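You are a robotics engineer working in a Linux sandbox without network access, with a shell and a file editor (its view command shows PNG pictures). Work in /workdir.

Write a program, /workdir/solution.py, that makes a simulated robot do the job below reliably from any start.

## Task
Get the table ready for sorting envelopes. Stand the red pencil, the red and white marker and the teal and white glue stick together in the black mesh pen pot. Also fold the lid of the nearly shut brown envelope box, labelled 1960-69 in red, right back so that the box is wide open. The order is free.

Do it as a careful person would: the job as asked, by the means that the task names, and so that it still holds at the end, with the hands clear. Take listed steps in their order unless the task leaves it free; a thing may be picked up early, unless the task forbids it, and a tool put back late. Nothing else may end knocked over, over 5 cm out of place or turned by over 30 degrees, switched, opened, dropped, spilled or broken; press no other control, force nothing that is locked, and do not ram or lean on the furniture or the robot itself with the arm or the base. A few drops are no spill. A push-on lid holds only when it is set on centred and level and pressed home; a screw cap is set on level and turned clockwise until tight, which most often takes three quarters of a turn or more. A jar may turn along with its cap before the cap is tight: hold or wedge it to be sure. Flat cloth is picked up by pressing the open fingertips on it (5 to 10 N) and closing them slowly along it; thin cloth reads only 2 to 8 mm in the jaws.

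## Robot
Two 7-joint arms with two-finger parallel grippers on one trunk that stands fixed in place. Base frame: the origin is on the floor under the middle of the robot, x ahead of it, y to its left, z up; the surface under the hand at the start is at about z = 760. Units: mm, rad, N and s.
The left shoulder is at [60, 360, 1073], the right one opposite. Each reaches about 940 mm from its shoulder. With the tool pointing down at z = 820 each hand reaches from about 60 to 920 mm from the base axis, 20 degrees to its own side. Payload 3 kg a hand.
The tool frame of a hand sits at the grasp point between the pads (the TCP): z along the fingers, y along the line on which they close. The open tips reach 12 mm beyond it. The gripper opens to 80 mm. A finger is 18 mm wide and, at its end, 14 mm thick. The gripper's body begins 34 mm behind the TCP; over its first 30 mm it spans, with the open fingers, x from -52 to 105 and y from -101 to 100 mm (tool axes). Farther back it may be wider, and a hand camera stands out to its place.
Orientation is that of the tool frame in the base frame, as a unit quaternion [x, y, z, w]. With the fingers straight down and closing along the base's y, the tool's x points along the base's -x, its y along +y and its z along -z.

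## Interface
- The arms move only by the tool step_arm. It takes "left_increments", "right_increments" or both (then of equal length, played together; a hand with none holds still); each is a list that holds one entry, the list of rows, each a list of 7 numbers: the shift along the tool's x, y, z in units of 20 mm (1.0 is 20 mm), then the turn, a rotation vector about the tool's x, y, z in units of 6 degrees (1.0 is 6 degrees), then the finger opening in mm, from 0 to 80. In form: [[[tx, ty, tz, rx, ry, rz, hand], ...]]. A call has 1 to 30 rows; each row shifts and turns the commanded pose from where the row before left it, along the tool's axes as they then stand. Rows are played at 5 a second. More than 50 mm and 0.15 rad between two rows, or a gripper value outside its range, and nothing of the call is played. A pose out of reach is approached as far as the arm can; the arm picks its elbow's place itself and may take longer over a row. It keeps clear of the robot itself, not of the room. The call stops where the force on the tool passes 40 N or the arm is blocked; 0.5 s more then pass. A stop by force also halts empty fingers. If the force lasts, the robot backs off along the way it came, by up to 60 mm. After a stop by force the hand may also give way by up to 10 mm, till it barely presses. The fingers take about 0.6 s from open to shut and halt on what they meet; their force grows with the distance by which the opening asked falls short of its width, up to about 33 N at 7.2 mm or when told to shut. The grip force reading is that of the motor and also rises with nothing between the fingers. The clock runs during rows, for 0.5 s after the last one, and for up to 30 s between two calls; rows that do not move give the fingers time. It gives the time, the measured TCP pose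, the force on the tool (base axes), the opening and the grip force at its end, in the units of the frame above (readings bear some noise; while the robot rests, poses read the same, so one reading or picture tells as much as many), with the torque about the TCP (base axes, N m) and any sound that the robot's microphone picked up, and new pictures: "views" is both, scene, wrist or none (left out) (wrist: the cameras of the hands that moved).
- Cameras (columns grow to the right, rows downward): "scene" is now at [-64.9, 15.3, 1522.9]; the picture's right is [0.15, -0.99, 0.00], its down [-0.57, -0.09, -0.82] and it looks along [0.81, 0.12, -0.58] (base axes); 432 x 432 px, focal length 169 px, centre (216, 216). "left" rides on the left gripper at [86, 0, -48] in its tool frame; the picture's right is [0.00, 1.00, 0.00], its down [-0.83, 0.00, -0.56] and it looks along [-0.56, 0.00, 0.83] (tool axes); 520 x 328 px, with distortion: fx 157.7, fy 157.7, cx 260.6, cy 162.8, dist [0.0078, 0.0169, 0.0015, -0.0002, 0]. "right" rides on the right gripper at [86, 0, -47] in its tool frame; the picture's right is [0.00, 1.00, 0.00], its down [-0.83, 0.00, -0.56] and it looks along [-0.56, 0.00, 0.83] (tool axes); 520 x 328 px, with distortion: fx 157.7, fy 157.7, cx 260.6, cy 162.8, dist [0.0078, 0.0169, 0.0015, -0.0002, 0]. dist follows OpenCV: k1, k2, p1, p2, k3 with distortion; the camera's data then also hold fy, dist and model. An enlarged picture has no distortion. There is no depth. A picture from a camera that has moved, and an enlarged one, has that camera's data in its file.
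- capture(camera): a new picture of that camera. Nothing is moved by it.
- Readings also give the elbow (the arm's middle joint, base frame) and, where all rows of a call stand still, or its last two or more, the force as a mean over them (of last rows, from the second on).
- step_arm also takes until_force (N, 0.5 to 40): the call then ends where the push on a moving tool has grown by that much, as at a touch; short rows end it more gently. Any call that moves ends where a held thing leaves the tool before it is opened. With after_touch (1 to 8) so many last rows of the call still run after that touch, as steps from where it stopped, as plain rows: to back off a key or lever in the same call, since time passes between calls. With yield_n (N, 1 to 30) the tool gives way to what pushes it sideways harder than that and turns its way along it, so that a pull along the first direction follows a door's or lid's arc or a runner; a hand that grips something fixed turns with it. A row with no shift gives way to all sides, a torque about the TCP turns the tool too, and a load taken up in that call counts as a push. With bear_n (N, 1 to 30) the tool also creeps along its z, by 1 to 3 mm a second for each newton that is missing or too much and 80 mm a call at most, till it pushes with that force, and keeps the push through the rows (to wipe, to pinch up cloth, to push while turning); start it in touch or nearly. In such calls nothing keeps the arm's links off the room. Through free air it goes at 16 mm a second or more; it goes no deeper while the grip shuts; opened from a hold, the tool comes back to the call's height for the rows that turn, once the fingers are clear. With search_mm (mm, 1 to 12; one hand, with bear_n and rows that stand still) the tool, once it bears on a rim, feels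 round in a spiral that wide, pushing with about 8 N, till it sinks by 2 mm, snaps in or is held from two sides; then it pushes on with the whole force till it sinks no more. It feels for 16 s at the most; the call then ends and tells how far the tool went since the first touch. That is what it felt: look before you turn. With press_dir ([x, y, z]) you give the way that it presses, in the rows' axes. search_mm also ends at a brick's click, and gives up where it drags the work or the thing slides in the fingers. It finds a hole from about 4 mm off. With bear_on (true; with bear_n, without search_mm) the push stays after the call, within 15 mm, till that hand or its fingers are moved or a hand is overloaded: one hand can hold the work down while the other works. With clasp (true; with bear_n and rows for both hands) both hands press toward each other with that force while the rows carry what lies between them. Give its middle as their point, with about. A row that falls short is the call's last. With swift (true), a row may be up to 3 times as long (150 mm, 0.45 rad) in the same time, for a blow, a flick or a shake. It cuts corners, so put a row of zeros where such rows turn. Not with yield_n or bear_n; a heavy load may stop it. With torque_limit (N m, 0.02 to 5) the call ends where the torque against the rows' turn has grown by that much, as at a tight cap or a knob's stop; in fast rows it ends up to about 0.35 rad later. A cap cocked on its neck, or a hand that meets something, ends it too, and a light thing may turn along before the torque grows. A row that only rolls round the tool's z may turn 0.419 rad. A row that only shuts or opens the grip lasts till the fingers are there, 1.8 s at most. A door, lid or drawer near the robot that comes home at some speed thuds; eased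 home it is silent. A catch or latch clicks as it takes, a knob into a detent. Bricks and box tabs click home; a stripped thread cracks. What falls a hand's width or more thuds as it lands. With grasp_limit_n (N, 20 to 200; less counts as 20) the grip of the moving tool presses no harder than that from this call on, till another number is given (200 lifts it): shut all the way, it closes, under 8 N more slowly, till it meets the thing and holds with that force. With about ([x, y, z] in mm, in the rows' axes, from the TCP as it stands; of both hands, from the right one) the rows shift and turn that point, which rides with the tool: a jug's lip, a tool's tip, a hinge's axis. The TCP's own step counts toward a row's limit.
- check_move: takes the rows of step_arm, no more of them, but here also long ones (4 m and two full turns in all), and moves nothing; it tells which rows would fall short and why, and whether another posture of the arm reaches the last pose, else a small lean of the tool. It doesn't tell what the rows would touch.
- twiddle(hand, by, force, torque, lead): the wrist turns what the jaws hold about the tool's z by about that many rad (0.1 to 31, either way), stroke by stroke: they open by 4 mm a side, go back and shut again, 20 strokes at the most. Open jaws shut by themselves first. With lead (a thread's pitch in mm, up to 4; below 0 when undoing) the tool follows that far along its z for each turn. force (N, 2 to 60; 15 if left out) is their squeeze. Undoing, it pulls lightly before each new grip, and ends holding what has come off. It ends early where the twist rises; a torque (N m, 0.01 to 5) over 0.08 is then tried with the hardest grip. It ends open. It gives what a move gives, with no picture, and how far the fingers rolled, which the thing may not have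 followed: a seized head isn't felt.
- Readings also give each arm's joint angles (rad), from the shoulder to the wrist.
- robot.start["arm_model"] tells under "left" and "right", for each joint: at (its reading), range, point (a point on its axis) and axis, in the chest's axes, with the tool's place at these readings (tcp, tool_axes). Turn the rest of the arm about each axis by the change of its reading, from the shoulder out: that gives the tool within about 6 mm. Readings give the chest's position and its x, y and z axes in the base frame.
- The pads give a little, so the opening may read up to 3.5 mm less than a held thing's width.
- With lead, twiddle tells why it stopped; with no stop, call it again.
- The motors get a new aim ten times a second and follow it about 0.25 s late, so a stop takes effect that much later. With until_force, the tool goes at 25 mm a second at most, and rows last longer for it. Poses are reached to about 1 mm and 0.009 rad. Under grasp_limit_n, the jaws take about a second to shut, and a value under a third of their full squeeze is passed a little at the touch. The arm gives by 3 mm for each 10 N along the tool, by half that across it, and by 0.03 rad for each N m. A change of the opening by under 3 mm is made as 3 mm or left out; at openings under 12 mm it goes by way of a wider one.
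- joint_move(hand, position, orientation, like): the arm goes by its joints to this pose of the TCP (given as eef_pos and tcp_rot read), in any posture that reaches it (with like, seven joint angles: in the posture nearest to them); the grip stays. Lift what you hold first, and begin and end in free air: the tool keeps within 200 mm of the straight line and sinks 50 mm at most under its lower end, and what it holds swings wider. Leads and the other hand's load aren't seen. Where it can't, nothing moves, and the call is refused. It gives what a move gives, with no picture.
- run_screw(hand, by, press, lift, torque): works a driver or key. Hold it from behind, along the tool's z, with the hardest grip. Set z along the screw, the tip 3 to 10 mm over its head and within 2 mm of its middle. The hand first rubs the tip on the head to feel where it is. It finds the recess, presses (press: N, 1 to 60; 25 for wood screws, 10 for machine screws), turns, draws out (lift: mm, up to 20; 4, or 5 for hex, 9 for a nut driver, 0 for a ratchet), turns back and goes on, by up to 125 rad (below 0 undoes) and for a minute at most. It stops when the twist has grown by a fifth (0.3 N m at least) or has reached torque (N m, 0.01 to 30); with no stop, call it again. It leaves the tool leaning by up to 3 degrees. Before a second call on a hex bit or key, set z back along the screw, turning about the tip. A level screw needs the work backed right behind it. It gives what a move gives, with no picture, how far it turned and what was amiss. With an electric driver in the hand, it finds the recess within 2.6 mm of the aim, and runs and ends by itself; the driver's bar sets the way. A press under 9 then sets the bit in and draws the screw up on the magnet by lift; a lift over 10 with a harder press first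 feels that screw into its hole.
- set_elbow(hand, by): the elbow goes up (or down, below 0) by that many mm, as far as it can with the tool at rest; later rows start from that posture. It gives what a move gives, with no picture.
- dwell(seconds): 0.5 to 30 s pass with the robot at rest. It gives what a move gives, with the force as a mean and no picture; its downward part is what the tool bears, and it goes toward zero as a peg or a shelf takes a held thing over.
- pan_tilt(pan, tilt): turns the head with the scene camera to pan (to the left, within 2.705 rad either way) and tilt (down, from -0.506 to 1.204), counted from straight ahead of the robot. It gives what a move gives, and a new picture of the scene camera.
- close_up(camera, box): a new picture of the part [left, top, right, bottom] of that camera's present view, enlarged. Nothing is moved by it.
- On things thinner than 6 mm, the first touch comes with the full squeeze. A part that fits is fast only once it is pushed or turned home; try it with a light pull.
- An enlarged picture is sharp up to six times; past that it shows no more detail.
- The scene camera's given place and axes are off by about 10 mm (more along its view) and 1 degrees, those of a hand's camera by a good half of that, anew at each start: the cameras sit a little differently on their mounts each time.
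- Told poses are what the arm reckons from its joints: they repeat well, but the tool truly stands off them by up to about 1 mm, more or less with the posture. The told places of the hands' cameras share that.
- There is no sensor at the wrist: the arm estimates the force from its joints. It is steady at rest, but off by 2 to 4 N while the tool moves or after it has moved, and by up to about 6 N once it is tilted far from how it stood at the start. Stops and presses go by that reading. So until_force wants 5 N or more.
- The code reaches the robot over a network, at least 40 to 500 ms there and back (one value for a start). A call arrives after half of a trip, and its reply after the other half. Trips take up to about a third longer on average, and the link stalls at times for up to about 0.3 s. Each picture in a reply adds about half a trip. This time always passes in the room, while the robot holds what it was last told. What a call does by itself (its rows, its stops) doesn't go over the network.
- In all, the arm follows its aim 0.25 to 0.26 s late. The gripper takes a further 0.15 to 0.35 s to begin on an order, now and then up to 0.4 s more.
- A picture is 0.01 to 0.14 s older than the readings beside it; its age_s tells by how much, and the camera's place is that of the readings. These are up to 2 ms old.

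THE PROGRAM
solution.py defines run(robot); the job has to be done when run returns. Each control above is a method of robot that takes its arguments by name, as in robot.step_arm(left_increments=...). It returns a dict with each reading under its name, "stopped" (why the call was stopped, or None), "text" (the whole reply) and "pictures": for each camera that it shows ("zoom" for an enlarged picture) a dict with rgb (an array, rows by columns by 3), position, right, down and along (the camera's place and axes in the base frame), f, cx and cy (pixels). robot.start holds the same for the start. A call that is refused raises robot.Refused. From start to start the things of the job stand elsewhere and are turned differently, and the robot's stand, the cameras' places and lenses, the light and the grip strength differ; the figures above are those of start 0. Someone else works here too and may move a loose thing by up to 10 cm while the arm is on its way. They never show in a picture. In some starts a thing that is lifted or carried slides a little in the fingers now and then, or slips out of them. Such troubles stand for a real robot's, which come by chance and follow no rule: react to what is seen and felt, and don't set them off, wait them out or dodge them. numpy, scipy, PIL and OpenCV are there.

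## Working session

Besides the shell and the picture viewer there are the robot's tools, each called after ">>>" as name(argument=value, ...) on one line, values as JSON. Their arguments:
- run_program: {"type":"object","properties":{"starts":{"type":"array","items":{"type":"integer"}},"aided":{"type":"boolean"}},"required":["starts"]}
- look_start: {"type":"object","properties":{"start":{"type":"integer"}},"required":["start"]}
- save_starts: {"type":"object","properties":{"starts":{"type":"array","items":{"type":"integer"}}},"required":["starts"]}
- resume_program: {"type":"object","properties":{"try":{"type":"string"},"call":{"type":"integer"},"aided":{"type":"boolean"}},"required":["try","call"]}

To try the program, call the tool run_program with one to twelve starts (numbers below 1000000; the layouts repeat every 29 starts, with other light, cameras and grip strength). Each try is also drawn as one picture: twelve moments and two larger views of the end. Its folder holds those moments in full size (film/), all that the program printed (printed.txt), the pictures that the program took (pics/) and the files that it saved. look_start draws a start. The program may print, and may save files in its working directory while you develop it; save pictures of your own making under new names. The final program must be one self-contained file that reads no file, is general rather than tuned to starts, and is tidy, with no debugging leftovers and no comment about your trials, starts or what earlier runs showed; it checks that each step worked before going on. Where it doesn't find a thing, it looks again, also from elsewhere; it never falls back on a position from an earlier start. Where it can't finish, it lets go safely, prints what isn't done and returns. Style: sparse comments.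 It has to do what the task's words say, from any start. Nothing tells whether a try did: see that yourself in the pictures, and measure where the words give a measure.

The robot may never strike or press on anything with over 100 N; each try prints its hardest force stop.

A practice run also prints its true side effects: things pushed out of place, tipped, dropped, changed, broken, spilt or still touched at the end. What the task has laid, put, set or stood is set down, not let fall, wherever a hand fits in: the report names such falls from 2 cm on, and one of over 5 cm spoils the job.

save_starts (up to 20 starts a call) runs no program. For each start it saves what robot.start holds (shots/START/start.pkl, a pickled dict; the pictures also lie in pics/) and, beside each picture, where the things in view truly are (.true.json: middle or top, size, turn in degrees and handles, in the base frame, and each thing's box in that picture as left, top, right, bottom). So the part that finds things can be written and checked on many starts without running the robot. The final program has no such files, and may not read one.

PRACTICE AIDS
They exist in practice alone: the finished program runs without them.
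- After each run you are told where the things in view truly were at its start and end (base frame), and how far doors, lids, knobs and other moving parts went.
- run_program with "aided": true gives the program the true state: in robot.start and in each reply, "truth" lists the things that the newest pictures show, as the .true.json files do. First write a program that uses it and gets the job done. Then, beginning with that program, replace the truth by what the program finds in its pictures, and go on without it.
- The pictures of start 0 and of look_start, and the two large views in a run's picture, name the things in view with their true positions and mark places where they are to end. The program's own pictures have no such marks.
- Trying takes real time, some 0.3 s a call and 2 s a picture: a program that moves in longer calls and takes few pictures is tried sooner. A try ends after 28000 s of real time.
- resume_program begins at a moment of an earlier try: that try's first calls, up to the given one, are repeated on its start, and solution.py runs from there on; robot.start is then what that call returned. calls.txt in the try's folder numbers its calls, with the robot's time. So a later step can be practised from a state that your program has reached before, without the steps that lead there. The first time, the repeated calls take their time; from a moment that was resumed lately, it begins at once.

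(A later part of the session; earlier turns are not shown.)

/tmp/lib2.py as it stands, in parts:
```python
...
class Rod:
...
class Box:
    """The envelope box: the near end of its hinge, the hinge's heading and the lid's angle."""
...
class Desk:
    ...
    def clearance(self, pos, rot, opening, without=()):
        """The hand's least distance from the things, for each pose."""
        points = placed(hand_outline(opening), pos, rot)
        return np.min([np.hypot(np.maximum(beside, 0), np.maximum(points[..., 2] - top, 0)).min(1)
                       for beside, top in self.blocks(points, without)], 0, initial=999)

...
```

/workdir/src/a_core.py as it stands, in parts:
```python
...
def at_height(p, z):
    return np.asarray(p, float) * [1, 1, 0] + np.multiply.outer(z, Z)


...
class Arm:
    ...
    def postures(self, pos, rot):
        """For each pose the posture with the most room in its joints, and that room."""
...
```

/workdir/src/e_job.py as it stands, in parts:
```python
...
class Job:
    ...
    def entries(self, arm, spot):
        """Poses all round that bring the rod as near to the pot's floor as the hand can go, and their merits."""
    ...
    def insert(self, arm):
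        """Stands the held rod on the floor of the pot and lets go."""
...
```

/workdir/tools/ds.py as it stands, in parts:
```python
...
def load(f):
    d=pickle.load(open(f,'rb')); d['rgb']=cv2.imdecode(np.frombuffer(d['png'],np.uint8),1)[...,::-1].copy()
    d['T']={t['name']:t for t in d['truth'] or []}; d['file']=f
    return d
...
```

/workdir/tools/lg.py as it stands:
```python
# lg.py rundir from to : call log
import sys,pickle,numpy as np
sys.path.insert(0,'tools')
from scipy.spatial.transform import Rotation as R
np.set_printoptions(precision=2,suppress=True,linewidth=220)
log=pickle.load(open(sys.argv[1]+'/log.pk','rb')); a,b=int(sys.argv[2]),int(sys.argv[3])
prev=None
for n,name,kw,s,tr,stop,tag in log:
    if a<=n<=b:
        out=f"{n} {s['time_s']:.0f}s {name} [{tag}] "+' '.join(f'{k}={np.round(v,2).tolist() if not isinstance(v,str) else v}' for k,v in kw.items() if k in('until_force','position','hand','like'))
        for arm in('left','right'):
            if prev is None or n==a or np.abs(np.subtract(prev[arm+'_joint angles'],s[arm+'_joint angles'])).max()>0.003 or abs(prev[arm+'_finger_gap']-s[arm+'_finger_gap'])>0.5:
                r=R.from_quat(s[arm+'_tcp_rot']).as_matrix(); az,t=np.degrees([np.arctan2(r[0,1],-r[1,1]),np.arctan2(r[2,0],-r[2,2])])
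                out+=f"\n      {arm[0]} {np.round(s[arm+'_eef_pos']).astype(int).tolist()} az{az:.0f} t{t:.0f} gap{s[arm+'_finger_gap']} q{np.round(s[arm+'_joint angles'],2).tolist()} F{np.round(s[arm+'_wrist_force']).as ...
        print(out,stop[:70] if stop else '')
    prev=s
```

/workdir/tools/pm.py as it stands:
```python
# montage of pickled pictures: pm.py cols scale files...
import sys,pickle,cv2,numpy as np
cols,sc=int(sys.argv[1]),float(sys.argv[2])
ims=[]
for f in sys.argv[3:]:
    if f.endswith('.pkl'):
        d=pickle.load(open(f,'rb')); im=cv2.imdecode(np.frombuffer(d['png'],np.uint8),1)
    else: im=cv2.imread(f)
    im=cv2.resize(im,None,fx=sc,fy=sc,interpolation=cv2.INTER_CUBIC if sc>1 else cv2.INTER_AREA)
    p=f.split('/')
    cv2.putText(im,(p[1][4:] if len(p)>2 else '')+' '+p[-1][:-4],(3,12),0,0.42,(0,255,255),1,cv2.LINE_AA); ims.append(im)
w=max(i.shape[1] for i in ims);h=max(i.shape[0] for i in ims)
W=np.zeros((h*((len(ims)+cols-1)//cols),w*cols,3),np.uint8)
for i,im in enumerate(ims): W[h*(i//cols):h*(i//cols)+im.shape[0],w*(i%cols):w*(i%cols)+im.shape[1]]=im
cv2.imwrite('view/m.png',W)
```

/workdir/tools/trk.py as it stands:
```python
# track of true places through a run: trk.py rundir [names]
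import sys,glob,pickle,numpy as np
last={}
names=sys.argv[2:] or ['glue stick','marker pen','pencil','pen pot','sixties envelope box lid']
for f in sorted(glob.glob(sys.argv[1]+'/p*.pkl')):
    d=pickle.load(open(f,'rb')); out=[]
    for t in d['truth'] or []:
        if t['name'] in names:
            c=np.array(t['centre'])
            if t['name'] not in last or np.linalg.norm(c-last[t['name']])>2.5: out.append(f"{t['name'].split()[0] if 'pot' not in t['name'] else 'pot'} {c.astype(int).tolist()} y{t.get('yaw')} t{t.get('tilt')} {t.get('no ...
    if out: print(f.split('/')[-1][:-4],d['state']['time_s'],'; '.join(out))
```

```bash
cd /workdir; python tools/trk.py runs/020_start44 'glue stick' 'pen pot' 'marker pen'; python tools/lg.py runs/020_start44 74 122 | cut -c1-200
```

```text
p000_left_ 0.0 glue [395, 358, 808] y3.0 t0 ; pot [576, -11, 809] y-89.0 t0 ; marker [341, -74, 769] y19.0 t0 
p074_left_z_checkhold 117.0 glue [524, 94, 831] y166.0 t25 
p084_right_z_inspectpot 131.4 glue [530, 67, 773] y66.0 t90 
p100_right_z_checkhold 154.5 glue [524, 105, 867] y-89.0 t136 
p102_right_z_insert 158.5 glue [585, 1, 928] y-95.0 t168 
p114_right_z_insert 171.9 glue [586, 4, 928] y-95.0 t165 
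p126_right_z_inspectpot 191.0 glue [482, -148, 773] y13.0 t90 
p143_right_z_checkhold 218.4 glue [502, -109, 824] y-34.0 t46 
p145_right_z_insert 222.4 glue [564, -5, 925] y-32.0 t7 
p163_right_z_checkhold 245.3 glue [460, -194, 819] y-60.0 t46 
p176_right_z_inspectpot 265.9 glue [458, -196, 773] y-150.0 t90 
p198_right_z_inspectpot 297.5 glue [550, -55, 808] y-115.0 t0 
p215_left_z_checkhold 325.0 glue [525, -118, 829] y-10.0 t0 
p217_left_z_insert 327.9 glue [585, -13, 924] y-10.0 t7 
p226_left_z_inspectpot 345.1 glue [591, -15, 812] y-10.0 t0 
p278_right_z_inspectpot 444.2 marker [346, -75, 769] y20.0 t0 
p296_left_z_checkhold 469.7 marker [454, -40, 818] y30.0 t26 
p298_left_z_insert 473.7 marker [567, 0, 943] y-100.0 t90 
p302_left_z_insert 479.0 marker [562, -19, 942] y123.0 t90 
p306_left_z_insert 484.5 marker [583, 9, 940] y-40.0 t90 
p310_left_z_insert 490.1 marker [567, -33, 941] y-53.0 t90 
p316_left_z_checkhold 499.0 marker [445, -163, 816] y60.0 t26 
p329_right_z_inspectpot 519.9 marker [443, -161, 769] y60.0 t0 
p347_left_z_checkhold 546.0 marker [474, -77, 826] y105.0 t34 
p349_left_z_insert 549.8 marker [566, 1, 943] y-103.0 t90 
p362_right_z_inspectpot 571.6 marker [567, 0, 831] y-81.0 t90 
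74 117s close_up [checkhold] 
      l [537, 98, 862] az-165 t0 gap24.0 q[0.61, 0.32, -0.11, 2.24, 0.07, 0.58, 0.71] F[0, 0, 0]
      r [301, -680, 1200] az-180 t0 gap80.0 q[-0.89, -0.5, -0.03, 2.24, -0.02, 1.4, -0.92] F[0, 0, 0] 
75 117s close_up [checkhold]  
76 117s check_move [carry]  
77 120s step_arm [carry] 
      l [506, 50, 861] az155 t0 gap0.0 q[0.58, 0.32, 0.03, 2.24, -0.02, 0.58, 0.19] F[1, 2, 0] stopped in row 11 (left hand): the held thing left the tool; the comma
78 121s step_arm [recover] 
      l [507, 49, 886] az156 t0 gap0.0 q[0.58, 0.27, 0.03, 2.24, -0.02, 0.63, 0.19] F[0, 1, 1] 
79 123s step_arm [recover] 
      l [506, 50, 1060] az156 t0 gap0.0 q[0.56, 0.0, 0.05, 2.1, -0.0, 1.04, 0.18] F[-1, 1, 0] 
80 126s joint_move [recover] hand=left position=[300.0, 680.0, 1200.0] like=[-0.88, -0.5, -0.04, 2.24, -0.02, 1.4, -0.91]
      l [299, 681, 1200] az180 t-0 gap0.0 q[-0.89, -0.5, -0.04, 2.24, -0.01, 1.4, -0.92] F[0, 1, 0] 
81 127s step_arm [recover] 
      l [301, 679, 1200] az-180 t0 gap0.0 q[-0.89, -0.51, -0.03, 2.24, -0.02, 1.4, -0.9] F[0, 1, 1] 
82 131s joint_move [inspectpot] hand=right position=[551.87, 27.73, 1073.41] like=[0.83, 0.34, 0.0, 1.64, -0.57, 1.4, -1.09]
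      r [552, 28, 1074] az-60 t34 gap80.0 q[0.81, 0.34, 0.03, 1.64, -0.58, 1.4, -1.09] F[0, 1, -1] 
83 131s step_arm [inspectpot] 
      r [552, 28, 1073] az-60 t34 gap80.0 q[0.8, 0.34, 0.03, 1.63, -0.58, 1.4, -1.09] F[0, 2, -2] 
84 131s close_up [inspectpot]  
85 134s joint_move [locate-glue] hand=right position=[350.93, 48.73, 1063.41] like=[1.08, -0.23, -0.01, 2.44, -0.77, 0.78, -1.55]
      r [350, 48, 1064] az0 t34 gap80.0 q[1.04, -0.23, 0.03, 2.44, -0.76, 0.77, -1.56] F[0, 2, -1] 
86 134s step_arm [locate-glue] 
      r [352, 49, 1063] az-0 t34 gap80.0 q[1.04, -0.22, 0.03, 2.43, -0.76, 0.78, -1.56] F[0, 0, -1] 
87 134s close_up [locate-glue]  
88 137s step_arm [stand-glue] 
      r [352, 49, 1063] az-0 t34 gap47.0 q[1.04, -0.22, 0.03, 2.43, -0.76, 0.78, -1.56] F[0, 0, -1] 
89 138s joint_move [stand-glue] hand=right position=[497.21, 81.85, 1060.0] like=[0.89, 0.19, 0.08, 1.95, -0.92, 1.06, -1.25]
      r [498, 82, 1060] az-25 t44 gap47.0 q[0.95, 0.19, 0.01, 1.95, -0.9, 1.05, -1.26] F[0, 0, -1] 
90 140s step_arm [stand-glue] 
      r [498, 81, 867] az-24 t44 gap47.0 q[0.92, 0.51, 0.02, 1.98, -1.15, 0.86, -0.9] F[-2, 0, 0] 
91 140s close_up [lookagain-glue]  
92 143s step_arm [closeon-glue] until_force=7
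      r [497, 81, 813] az-24 t44 gap47.0 q[0.92, 0.63, 0.01, 1.94, -1.2, 0.82, -0.83] F[-1, 0, -1] 
93 143s close_up [lookagain-glue]  
94 146s step_arm [closeon-glue] until_force=7
      r [497, 83, 780] az-24 t44 gap47.0 q[0.93, 0.7, -0.0, 1.9, -1.23, 0.8, -0.78] F[-1, 1, -2] 
95 146s close_up [lookagain-glue]  
96 147s step_arm [closeon-glue] until_force=6.0
      r [497, 81, 776] az-25 t44 gap47.0 q[0.93, 0.71, -0.0, 1.89, -1.23, 0.8, -0.76] F[0, 0, -2] 
97 149s step_arm [closeon-glue] 
      r [498, 81, 777] az-25 t44 gap23.9 q[0.93, 0.71, -0.01, 1.9, -1.24, 0.8, -0.76] F[0, 0, -2] 
98 149s check_move [carry]  
99 154s step_arm [carry] 
      r [535, 124, 896] az-119 t0 gap23.9 q[0.66, 0.6, 0.15, 1.68, -0.12, 0.87, -0.19] F[0, 1, -2] 
100 154s close_up [checkhold]  
101 158s step_arm [comeover] 
      r [579, -9, 962] az-120 t-53 gap23.8 q[-0.61, 0.82, 1.35, 2.31, 0.74, -0.32, -1.55] F[0, 0, 0] 
102 158s close_up [insert]  
103 161s step_arm [insert] until_force=6.0
      r [580, -9, 938] az-120 t-53 gap23.8 q[-0.59, 0.92, 1.32, 2.31, 0.66, -0.39, -1.57] F[0, 0, 1] stopped in row 7 (right hand): the force on the tool changed by as muc
104 162s step_arm [insert] 
      r [579, -9, 961] az-120 t-53 gap23.8 q[-0.61, 0.82, 1.34, 2.31, 0.71, -0.32, -1.53] F[0, 0, 0] 
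105 163s step_arm [comeover] 
      r [579, -10, 962] az-120 t-53 gap23.8 q[-0.61, 0.8, 1.34, 2.31, 0.71, -0.3, -1.53] F[1, 0, 0] 
106 163s close_up [insert]  
107 165s step_arm [insert] until_force=6.0
      r [580, -10, 938] az-120 t-53 gap23.9 q[-0.58, 0.89, 1.3, 2.31, 0.65, -0.36, -1.54] F[2, 1, 0] stopped in row 7 (right hand): the force on the tool changed by as muc
108 166s step_arm [insert] 
      r [579, -8, 961] az-120 t-53 gap23.9 q[-0.61, 0.82, 1.34, 2.31, 0.68, -0.32, -1.51] F[1, 1, -1] 
109 168s step_arm [comeover] 
      r [579, -9, 962] az-120 t-53 gap23.9 q[-0.61, 0.81, 1.34, 2.32, 0.68, -0.32, -1.5] F[2, 0, 0] 
110 168s close_up [insert]  
111 170s step_arm [insert] until_force=6.0
      r [579, -9, 938] az-120 t-53 gap23.9 q[-0.58, 0.89, 1.3, 2.31, 0.62, -0.38, -1.51] F[1, 1, 1] stopped in row 7 (right hand): the force on the tool changed by as muc
112 171s step_arm [insert] 
      r [579, -10, 962] az-120 t-53 gap23.9 q[-0.61, 0.81, 1.33, 2.32, 0.65, -0.32, -1.48] F[1, 0, -1] 
113 172s step_arm [comeover] 
      r [579, -8, 962] az-120 t-53 gap23.9 q[-0.61, 0.81, 1.33, 2.32, 0.65, -0.31, -1.47] F[1, 2, 1] 
114 172s close_up [insert]  
115 174s step_arm [insert] until_force=6.0
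      r [579, -8, 938] az-120 t-53 gap23.9 q[-0.58, 0.89, 1.29, 2.32, 0.59, -0.36, -1.48] F[0, 1, 1] stopped in row 7 (right hand): the force on the tool changed by as muc
116 175s step_arm [insert] 
      r [580, -10, 961] az-120 t-53 gap23.9 q[-0.61, 0.8, 1.32, 2.32, 0.62, -0.31, -1.45] F[2, 1, -1] 
117 175s close_up [checkhold]  
118 175s check_move [carry]  
119 180s step_arm [carry] 
      r [466, -158, 853] az-69 t0 gap0.0 q[-0.11, 0.18, 0.54, 2.56, -0.22, 0.44, -1.32] F[1, 1, 0] stopped in row 19 (right hand): the held thing left the tool; the comm
120 181s step_arm [recover] 
      r [466, -159, 878] az-69 t0 gap0.0 q[-0.14, 0.1, 0.58, 2.56, -0.11, 0.5, -1.39] F[1, 0, -1] 
121 182s step_arm [recover] 
      r [465, -158, 1060] az-69 t0 gap0.0 q[-0.09, -0.32, 0.52, 2.4, 0.18, 1.02, -1.61] F[0, 0, 1] 
122 185s joint_move [recover] hand=right position=[300.0, -680.0, 1200.0] like=[-0.88, -0.5, -0.04, 2.24, -0.02, 1.4, -0.91]
      r [301, -680, 1200] az-180 t-0 gap0.0 q[-0.86, -0.5, -0.05, 2.24, -0.02, 1.41, -0.91] F[0, 0, -1] 
```

```bash
cd /workdir; python tools/lg.py runs/020_start44 142 160 | grep -v '^ *l ' | cut -c1-200;  python tools/lg.py runs/020_start44 295 312 | grep -v '^ *r ' | cut -c1-200; python tools/lg.py runs/020_start44 346 354 | grep -v '^ *r '| cut -c1-200; R=runs/020_start44; python tools/pm.py 3 1 $R/p102* $R/p114* $R/p145* $R/p298* $R/p302* $R/p349*
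```

```text
142 218s step_arm [carry] 
      r [483, -98, 853] az-30 t0 gap23.8 q[0.1, 0.27, 0.43, 2.4, -0.24, 0.5, -1.89] F[0, 1, 0] 
143 218s close_up [checkhold]  
144 222s step_arm [comeover] 
      r [572, -9, 961] az-30 t-53 gap23.8 q[-0.08, 0.79, 0.63, 1.45, 0.33, 1.55, -2.2] F[2, 1, 1] 
145 222s close_up [insert]  
146 225s step_arm [insert] until_force=6.0
      r [574, -11, 935] az-30 t-52 gap23.8 q[-0.05, 0.8, 0.59, 1.47, 0.33, 1.5, -2.22] F[2, 0, 3] stopped in row 8 (right hand): the force on the tool changed by as muc
147 226s step_arm [insert] 
      r [572, -10, 960] az-29 t-54 gap23.8 q[-0.06, 0.8, 0.61, 1.43, 0.35, 1.57, -2.21] F[1, 2, -1] 
148 227s step_arm [comeover] 
      r [572, -11, 962] az-30 t-53 gap23.8 q[-0.07, 0.78, 0.62, 1.44, 0.34, 1.56, -2.2] F[1, 2, 1] 
149 227s close_up [insert]  
150 230s step_arm [insert] until_force=6.0
      r [573, -11, 935] az-31 t-52 gap23.8 q[-0.06, 0.81, 0.61, 1.46, 0.33, 1.5, -2.22] F[2, 0, 3] stopped in row 7 (right hand): the force on the tool changed by as muc
151 230s step_arm [insert] 
      r [572, -10, 961] az-30 t-54 gap23.8 q[-0.08, 0.79, 0.62, 1.44, 0.34, 1.56, -2.21] F[0, 2, 0] 
152 232s step_arm [comeover] 
      r [572, -10, 962] az-30 t-53 gap23.8 q[-0.08, 0.79, 0.63, 1.45, 0.34, 1.55, -2.2] F[2, 2, 1] 
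153 232s close_up [insert]  
154 234s step_arm [insert] until_force=6.0
      r [573, -11, 936] az-30 t-53 gap23.8 q[-0.07, 0.82, 0.62, 1.46, 0.32, 1.51, -2.22] F[1, 0, 2] stopped in row 7 (right hand): the force on the tool changed by as muc
155 235s step_arm [insert] 
      r [572, -9, 961] az-30 t-53 gap23.8 q[-0.08, 0.79, 0.63, 1.44, 0.33, 1.56, -2.2] F[2, 2, 0] 
156 237s step_arm [comeover] 
      r [572, -10, 962] az-30 t-54 gap23.8 q[-0.09, 0.79, 0.64, 1.45, 0.34, 1.55, -2.2] F[1, 1, 1] 
157 237s close_up [insert]  
158 239s step_arm [insert] until_force=6.0
      r [574, -12, 931] az-31 t-53 gap23.8 q[-0.08, 0.82, 0.62, 1.47, 0.31, 1.49, -2.21] F[2, -1, 0] stopped in row 8 (right hand): the force on the tool changed by as muc
159 240s step_arm [insert] 
      r [572, -8, 962] az-29 t-53 gap23.8 q[-0.08, 0.8, 0.64, 1.44, 0.32, 1.56, -2.2] F[0, 2, 1] 
160 240s close_up [checkhold]  
295 470s step_arm [carry] 
      l [418, -59, 846] az30 t0 gap15.9 q[0.52, 0.4, 0.33, 2.21, -0.23, 0.57, -1.59] F[-1, 0, 1]
296 470s close_up [checkhold]  
297 474s step_arm [comeover] 
      l [572, 6, 992] az30 t-64 gap15.9 q[0.06, 0.8, 0.42, 1.31, 0.58, 1.78, -2.25] F[0, -2, 1] 
298 474s close_up [insert]  
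299 477s step_arm [insert] until_force=6.0
      l [574, 6, 949] az30 t-64 gap15.9 q[0.07, 0.86, 0.41, 1.32, 0.56, 1.72, -2.28] F[-1, -2, 1] stopped in row 11 (left hand): the force on the tool changed by as muc
300 478s step_arm [insert] 
      l [572, 6, 992] az30 t-64 gap15.9 q[0.05, 0.8, 0.43, 1.32, 0.57, 1.77, -2.24] F[-1, 0, 0] 
301 479s step_arm [comeover] 
      l [568, -15, 992] az30 t-64 gap15.9 q[0.08, 0.82, 0.44, 1.3, 0.58, 1.75, -2.21] F[-1, -1, 1] 
302 479s close_up [insert]  
303 482s step_arm [insert] until_force=6.0
      l [568, -14, 949] az30 t-64 gap15.9 q[0.09, 0.87, 0.43, 1.31, 0.55, 1.7, -2.25] F[-2, -2, 1] stopped in row 11 (left hand): the force on the tool changed by as muc
304 483s step_arm [insert] 
      l [567, -14, 992] az30 t-64 gap15.9 q[0.07, 0.82, 0.45, 1.3, 0.57, 1.75, -2.21] F[-2, -1, 0] 
305 484s step_arm [comeover] 
      l [588, 14, 992] az30 t-64 gap15.9 q[0.04, 0.85, 0.44, 1.24, 0.55, 1.8, -2.22] F[-1, -1, 2] 
306 484s close_up [insert]  
307 488s step_arm [insert] until_force=6.0
      l [588, 13, 948] az30 t-64 gap15.9 q[0.05, 0.91, 0.43, 1.25, 0.52, 1.75, -2.26] F[-1, -1, 1] stopped in row 11 (left hand): the force on the tool changed by as muc
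308 489s step_arm [insert] 
      l [588, 15, 992] az30 t-64 gap15.9 q[0.03, 0.85, 0.45, 1.24, 0.54, 1.8, -2.22] F[-1, -1, 1] 
309 490s step_arm [comeover] 
      l [573, -28, 992] az30 t-64 gap15.9 q[0.08, 0.86, 0.48, 1.24, 0.56, 1.75, -2.18] F[-1, -1, 1] 
310 490s close_up [insert]  
311 493s step_arm [insert] until_force=6.0
      l [574, -28, 949] az30 t-64 gap15.9 q[0.09, 0.92, 0.47, 1.24, 0.53, 1.71, -2.22] F[-1, -1, 1] stopped in row 11 (left hand): the force on the tool changed by as muc
312 494s step_arm [insert] 
      l [573, -27, 991] az30 t-64 gap15.9 q[0.08, 0.87, 0.48, 1.24, 0.55, 1.75, -2.18] F[-2, -1, 0] 
346 546s step_arm [carry] 
      l [481, -112, 861] az105 t0 gap15.9 q[0.72, 0.54, 0.13, 1.89, -0.11, 0.72, -0.4] F[0, 0, 0]
347 546s close_up [checkhold]  
348 550s step_arm [comeover] 
      l [563, 10, 991] az105 t-56 gap15.9 q[-0.15, 0.22, 0.71, 2.22, 1.56, 0.5, -2.16] F[-1, 2, 2] 
349 550s close_up [insert]  
350 555s step_arm [insert] until_force=6.0
      l [562, 7, 886] az105 t-56 gap15.9 q[-0.09, 0.49, 0.66, 2.14, 1.76, 0.42, -2.53] F[-1, 3, 2] 
351 557s step_arm [insert] until_force=6.0
      l [563, 8, 880] az105 t-56 gap15.9 q[-0.09, 0.51, 0.66, 2.14, 1.77, 0.42, -2.55] F[0, 2, 3] stopped in row 8 (left hand): the force on the tool changed by as much
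352 557s check_move [insert]  
353 558s step_arm [insert] 
      l [556, 13, 881] az105 t-58 gap15.9 q[-0.11, 0.49, 0.66, 2.17, 1.88, 0.47, -2.69] F[1, 2, 2] 
354 560s step_arm [insert] 
      l [557, 13, 881] az105 t-58 gap27.9 q[-0.11, 0.49, 0.66, 2.17, 1.88, 0.47, -2.69] F[1, 2, 2] 
```

View /workdir/view/m.png

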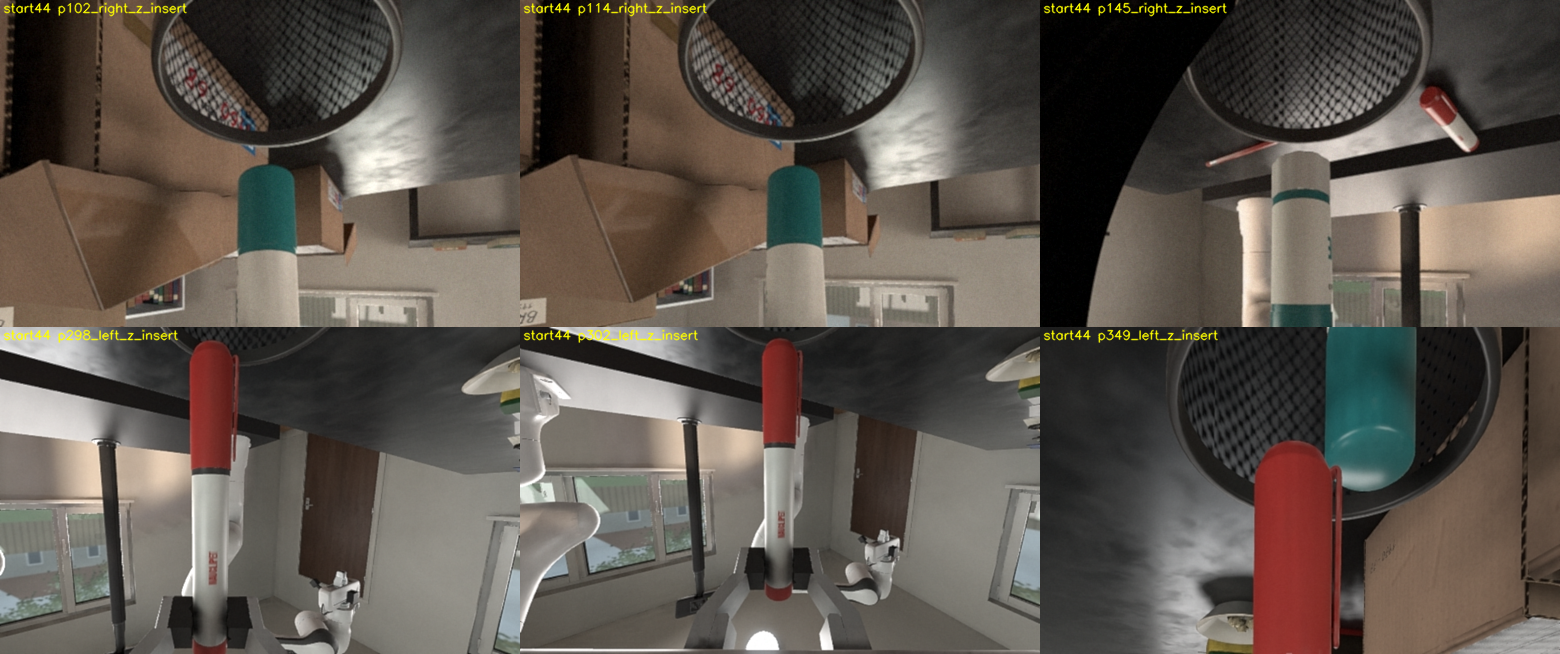

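```bash
cd /workdir; cat tools/tplan.py; cat > tools/tent.py <<'E'
# which entries are reachable and clear, for every layout
import sys,time,re; sys.path.insert(0,'tools')
from ds import *
np.set_printoptions(precision=1,suppress=True,linewidth=220)
L=types.ModuleType('lib'); sys.modules['lib']=L
src=''.join(open('src/'+f).read() for f in ['a_core.py','b_things.py','c_view.py','d_vision.py','e_job.py']); exec(compile(src,'x','exec'),L.__dict__)
seen={}
for r in sorted(glob.glob('runs/01[5-9]*')+glob.glob('runs/02*')):
    n=int(r.split('start')[1])%29
    if os.path.exists(r+'/log.pk'): seen[n]=r
start=pickle.load(open(sorted(glob.glob('shots/*/start.pkl'))[0],'rb'))
class R: pass
R.start=start
job=L.Job(R)
for n,r in sorted(seen.items()):
    T={t['name']:t for t in pickle.load(open(r+'/log.pk','rb'))[0][4]}
    if 'pen pot' not in T: print(n,'no pot'); continue
    c=T['sixties envelope box lid']['centre']
    print(n,r,np.array(T['pen pot']['centre']),c)
E
python tools/tent.py | head -40
```

```text
# offline: reach of fixed poses and grasp plans on the 29 layouts
import sys,types,pickle,time,json,glob,numpy as np
src=''.join(open('src/'+f).read() for f in ['a_core.py','b_things.py','c_view.py','d_vision.py','e_job.py'])
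L=types.ModuleType('lib'); sys.modules['lib']=L; open('/tmp/lib2.py','w').write(src); exec(compile(src,'/tmp/lib2.py','exec'),L.__dict__)
np.set_printoptions(precision=2,suppress=True,linewidth=200)
class R: pass
for st in range(29):
    r=R(); r.start=pickle.load(open(f'shots/{st}/start.pkl','rb'))
    T={t['name']:t for f in glob.glob(f'shots/{st}/pics/*.true.json') for t in json.load(open(f))['things']}
    job=L.Job(r); d=job.desk
    lid=T['sixties envelope box lid']['pivot']
    d.box=L.Box(lid[0]-196,lid[1],0,18.2); d.pot=L.at_height(T['pen pot']['centre'],760)
    d.rods[L.GLUE]=L.upright(L.GLUE,T['glue stick']['centre'],1)
    for k,n in((L.MARKER,'marker pen'),(L.PENCIL,'pencil')): d.rods[k]=L.lying(k,[*T[n]['centre'][:2],T[n]['yaw']+180])
    out=[]
    for up in(False,True):
        p=[job.lifter(a,up) for a in(17,60,106)]; out.append('%.2f'%job.right.postures(np.array([x[0] for x in p]),np.array([x[1] for x in p]))[1].min())
    p=[job.catcher(a) for a in(113,140,170)]; out.append('%.2f'%job.left.postures(np.array([x[0] for x in p]),np.array([x[1] for x in p]))[1].min())
    for k in L.KINDS:
        g=job.plan_grasp(k)
        if g is None: out.append('NONE')
        else:
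            q,room=g.arm.postures(g.pos,g.rot[None]); out.append(f"{g.arm.name[0]}{'D' if g.direct else ' relay'} t{np.degrees(L.bearing(g.rot)[1]):.0f} {room[0]:.2f} q5 {q[0,4]:.1f} q6 {q[0,5]:.1f}")
        d.rods.pop(k); d.box.angle=180
    print(st,' | '.join(out))
0 runs/020_start58 [ 446. -254.  809.] [839.0, 85.0, 907.0]
1 runs/020_start59 [ 383. -217.  809.] [839.0, 35.0, 907.0]
2 runs/017_start2 [ 425. -132.  809.] [839.0, 35.0, 907.0]
3 runs/018_start3 [ 306. -219.  809.] [789.0, 35.0, 907.0]
4 runs/018_start4 [ 379. -338.  809.] [889.0, 85.0, 907.0]
5 runs/018_start5 [ 379. -289.  809.] [839.0, -65.0, 907.0]
6 runs/016_start6 [ 480. -180.  809.] [839.0, 35.0, 907.0]
7 runs/017_start7 [ 329. -203.  809.] [789.0, 35.0, 907.0]
8 runs/018_start8 [ 331. -189.  809.] [789.0, 35.0, 907.0]
9 runs/016_start9 [ 558. -220.  809.] [889.0, 85.0, 907.0]
10 runs/018_start10 [ 553. -245.  809.] [839.0, 35.0, 907.0]
11 runs/020_start40 [ 527. -438.  809.] [889.0, 35.0, 907.0]
12 runs/019_start41 [296.   6. 809.] [789.0, 85.0, 907.0]
13 runs/019_start42 [527. -59. 809.] [889.0, 35.0, 907.0]
14 runs/019_start43 [348. -92. 809.] [839.0, 35.0, 907.0]
15 runs/020_start44 [576. -11. 809.] [839.0, 35.0, 907.0]
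16 runs/020_start45 [349. -34. 809.] [839.0, 35.0, 907.0]
17 runs/019_start46 [ 493. -237.  809.] [889.0, 35.0, 907.0]
18 runs/020_start47 [ 518. -436.  809.] [889.0, -15.0, 907.0]
19 runs/019_start48 [ 358. -325.  809.] [789.0, -15.0, 907.0]
20 runs/019_start49 [ 476. -301.  809.] [839.0, 35.0, 907.0]
21 runs/019_start50 [ 391. -230.  809.] [839.0, 85.0, 907.0]
22 runs/019_start51 [ 402. -462.  809.] [839.0, -15.0, 907.0]
23 runs/020_start52 [ 434. -189.  809.] [839.0, 85.0, 907.0]
24 runs/020_start53 [ 486. -209.  809.] [839.0, 85.0, 907.0]
25 runs/020_start54 [477. -84. 809.] [889.0, 35.0, 907.0]
26 runs/020_start55 [ 402. -514.  809.] [789.0, -15.0, 907.0]
27 runs/020_start56 [ 383. -407.  809.] [889.0, 35.0, 907.0]
28 runs/020_start57 [ 494. -225.  809.] [839.0, -15.0, 907.0]
```

```bash
cd /workdir; cat > tools/tent.py <<'E'
# which entries are reachable and clear, for every layout
import sys,types,pickle,time,json,glob,numpy as np
src=''.join(open('src/'+f).read() for f in ['a_core.py','b_things.py','c_view.py','d_vision.py','e_job.py'])
L=types.ModuleType('lib'); sys.modules['lib']=L; open('/tmp/lib2.py','w').write(src); exec(compile(src,'/tmp/lib2.py','exec'),L.__dict__)
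np.set_printoptions(precision=2,suppress=True,linewidth=200)
class R: pass
for st in [int(a) for a in sys.argv[1:]] or range(29):
    r=R(); r.start=pickle.load(open(f'shots/{st}/start.pkl','rb'))
    T={t['name']:t for f in glob.glob(f'shots/{st}/pics/*.true.json') for t in json.load(open(f))['things']}
    job=L.Job(r); d=job.desk
    lid=T['sixties envelope box lid']['pivot']
    d.box=L.Box(lid[0]-196,lid[1],0,18.2); d.pot=L.at_height(T['pen pot']['centre'],760)
    out=[]
    for k in L.KINDS:
        for tilt in (44,35,26):
            o=''
            for arm in job.arms:
                ax=np.array([np.cos(np.radians(tilt)),0,np.sin(np.radians(tilt))])
                arm.kind,arm.held=k,L.Rod(-k.inset*ax,(k.length-k.inset)*ax); job.state[arm.name+'_finger_gap']=2*k.radius
                pos,rot,merit=job.entries(arm,np.zeros(3))
                clear=d.clearance(pos+6*L.Z,rot,arm.gap+12,[L.POT])
                room=np.minimum(arm.postures(pos,rot)[1],arm.postures(pos+120*L.Z,rot)[1])
                o+='%s%2d/%-2d '%(arm.name[0],((room>.25)&(clear>4)).sum(),(room>.25).sum())
                if len(sys.argv)>1: print(k.name[:4],tilt,arm.name[0],''.join('#' if a>.25 and c>4 else 'r' if a>.25 else 'c' if c>4 else '.' for a,c in zip(room,clear)))
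            out.append(o)
        out.append('|'); d.box.angle=180
    print(st,''.join(out))
E
python tools/tent.py;  python tools/tent.py 15
```

```text
0 l 5/5  r11/11 l 5/5  r11/11 l 4/4  r11/11 |l 8/8  r10/10 l 5/5  r11/11 l 5/5  r11/11 |l10/10 r10/10 l 5/5  r10/10 l 5/5  r11/11 |
1 l 7/7  r 9/9  l 5/5  r 9/9  l 5/5  r10/10 |l 7/7  r 9/9  l 7/7  r 9/9  l 5/5  r 9/9  |l 7/7  r 9/9  l 7/7  r 9/9  l 5/5  r 9/9  |
2 l 8/8  r12/12 l 7/7  r12/12 l 6/6  r11/11 |l13/13 r12/12 l 8/8  r12/12 l 7/7  r12/12 |l11/11 r11/11 l 8/8  r12/12 l 7/7  r11/11 |
3 l 7/7  r 8/8  l 6/6  r 8/8  l 6/6  r 9/9  |l 9/9  r 7/7  l 7/7  r 8/8  l 6/6  r 8/8  |l 9/9  r 7/7  l 7/7  r 8/8  l 6/6  r 9/9  |
4 l 4/4  r 8/8  l 4/4  r 9/9  l 3/3  r 9/9  |l 7/7  r 8/8  l 4/4  r 9/9  l 4/4  r 9/9  |l 6/6  r 8/8  l 5/5  r 9/9  l 4/4  r 9/9  |
5 l 5/5  r 8/8  l 4/4  r 9/9  l 4/4  r10/10 |l 7/7  r 8/8  l 5/5  r 8/8  l 4/4  r 9/9  |l 7/7  r 8/8  l 6/6  r 8/8  l 5/5  r 9/9  |
6 l 6/6  r12/12 l 5/5  r12/12 l 5/5  r13/13 |l 8/8  r12/12 l 5/5  r12/12 l 5/5  r12/12 |l 7/7  r12/12 l 7/7  r12/12 l 5/5  r12/12 |
7 l 7/7  r 9/9  l 6/6  r 9/9  l 6/6  r 9/9  |l 9/9  r 8/8  l 7/7  r 9/9  l 6/6  r 9/9  |l 9/9  r 7/7  l 7/7  r 8/8  l 6/6  r 9/9  |
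8 l 8/8  r 9/9  l 7/7  r 9/9  l 6/6  r 9/9  |l12/12 r 8/8  l 7/7  r 9/9  l 6/6  r 9/9  |l10/10 r 7/7  l 8/8  r 9/9  l 7/7  r 9/9  |
9 l 5/5  r11/12 l 4/4  r 7/12 l 3/3  r 5/12 |l11/11 r13/13 l 4/4  r 9/12 l 4/4  r 7/12 |l10/10 r12/12 l 6/6  r12/12 l 4/4  r 7/12 |
10 l 4/6  r 3/12 l 2/4  r 2/12 l 1/3  r 3/12 |l 6/8  r 4/12 l 4/6  r 3/12 l 2/4  r 3/12 |l 8/10 r 5/12 l 4/6  r 4/12 l 2/4  r 3/11 |
11 l 0/0  r 9/12 l 0/0  r 7/12 l 0/0  r 8/12 |l 0/0  r12/12 l 0/0  r12/12 l 0/0  r12/12 |l 0/0  r12/12 l 0/0  r12/12 l 0/0  r12/12 |
12 l11/11 r11/11 l12/12 r12/12 l12/12 r12/12 |l11/11 r12/12 l11/11 r11/11 l12/12 r12/12 |l11/11 r12/12 l11/11 r12/12 l11/11 r11/11 |
13 l 6/8  r10/12 l 5/7  r 8/11 l 4/5  r 6/7  |l 9/9  r13/13 l 7/7  r12/12 l 7/7  r 8/8  |l 9/9  r13/13 l 8/8  r12/12 l 7/7  r10/10 |
14 l12/12 r10/10 l11/11 r11/11 l 8/8  r11/11 |l12/12 r10/10 l12/12 r10/10 l11/11 r11/11 |l12/12 r10/10 l12/12 r10/10 l11/11 r10/10 |
15 l 0/7  r 0/7  l 0/6  r 0/6  l 0/6  r 0/6  |l 1/9  r 2/9  l 0/7  r 1/7  l 0/6  r 1/6  |l 4/9  r 2/9  l 3/7  r 2/8  l 2/6  r 1/6  |
16 l12/12 r12/12 l12/12 r12/12 l12/12 r12/12 |l12/12 r12/12 l12/12 r12/12 l12/12 r12/12 |l12/12 r11/11 l12/12 r12/12 l12/12 r12/12 |
17 l 5/5  r12/12 l 4/4  r12/12 l 4/4  r12/12 |l 8/8  r11/11 l 5/5  r12/12 l 4/4  r12/12 |l10/10 r12/12 l 6/6  r12/12 l 4/4  r12/12 |
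18 l 0/0  r12/12 l 0/0  r 8/12 l 0/0  r 9/12 |l 0/0  r12/12 l 0/0  r12/12 l 0/0  r12/12 |l 0/0  r12/12 l 0/0  r12/12 l 0/0  r12/12 |
19 l 5/5  r 8/8  l 4/4  r 8/8  l 3/3  r 9/9  |l 6/6  r 8/8  l 5/5  r 8/8  l 4/4  r 8/8  |l 7/7  r 7/7  l 5/5  r 8/8  l 4/4  r 8/8  |
20 l 6/6  r11/11 l 3/3  r 8/11 l 3/3  r12/12 |l 9/9  r11/11 l 6/6  r11/11 l 3/3  r11/11 |l 9/9  r11/11 l 6/6  r11/11 l 4/4  r11/11 |
21 l 6/6  r 9/9  l 5/5  r 9/9  l 4/4  r10/10 |l 7/7  r 9/9  l 6/6  r 9/9  l 5/5  r 9/9  |l 7/7  r 9/9  l 6/6  r 9/9  l 6/6  r 9/9  |
22 l 0/0  r 9/9  l 0/0  r10/10 l 0/0  r10/10 |l 0/0  r 9/9  l 0/0  r 9/9  l 0/0  r10/10 |l 0/0  r 9/9  l 0/0  r 9/9  l 0/0  r 9/9  |
23 l 6/6  r10/10 l 6/6  r11/11 l 5/5  r11/11 |l 8/8  r10/10 l 6/6  r10/10 l 6/6  r11/11 |l 8/8  r11/11 l 6/6  r10/10 l 6/6  r10/10 |
24 l 6/6  r12/12 l 5/5  r12/12 l 4/4  r12/12 |l 7/7  r12/12 l 5/5  r12/12 l 5/5  r12/12 |l 8/8  r12/12 l 6/6  r12/12 l 5/5  r12/12 |
25 l 8/8  r12/12 l 7/7  r12/12 l 6/6  r12/12 |l12/12 r12/12 l 7/7  r12/12 l 6/6  r12/12 |l11/11 r13/13 l 9/9  r12/12 l 7/7  r12/12 |
26 l 0/0  r10/10 l 0/0  r10/10 l 0/0  r11/11 |l 0/0  r10/10 l 0/0  r10/10 l 0/0  r10/10 |l 0/0  r10/10 l 0/0  r10/10 l 0/0  r10/10 |
27 l 2/2  r 8/8  l 1/1  r 9/9  l 2/2  r10/10 |l 3/3  r 8/8  l 2/2  r 9/9  l 3/3  r 9/9  |l 4/4  r 8/8  l 3/3  r 9/9  l 3/3  r 9/9  |
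28 l 6/6  r12/12 l 4/4  r12/12 l 4/4  r12/12 |l 8/8  r12/12 l 6/6  r12/12 l 4/4  r11/12 |l10/10 r12/12 l 6/6  r12/12 l 4/4  r11/12 |
glue 44 l .rrrrrrr..ccccccc.......
glue 44 r ..........cccccccrrrrrrr
glue 35 l ..rrrrrr.cccccccc.......
glue 35 r .........ccccccccrrrrrr.
glue 26 l ..rrrrrr.cccccccc.......
glue 26 r .........ccccccccrrrrrr.
mark 44 l rrrrrrrr#ccccccccc......
mark 44 r r.......cccccccc##rrrrrr
mark 35 l .rrrrrrrcccccccccc......
mark 35 r ........ccccccccc#rrrrrr
mark 26 l ..rrrrrrcccccccccc......
mark 26 r ........ccccccccc#rrrrr.
penc 44 l rrrrr####ccccccccc......
penc 44 r r....ccccccccccc##rrrrrr
penc 35 l .rrrr###cccccccccc......
penc 35 r .....ccccccccccc##rrrrrr
penc 26 l ..rrrr##cccccccccc......
penc 26 r ......ccccccccccc#rrrrr.
15 l 0/7  r 0/7  l 0/6  r 0/6  l 0/6  r 0/6  |l 1/9  r 2/9  l 0/7  r 1/7  l 0/6  r 1/6  |l 4/9  r 2/9  l 3/7  r 2/8  l 2/6  r 1/6  |
```

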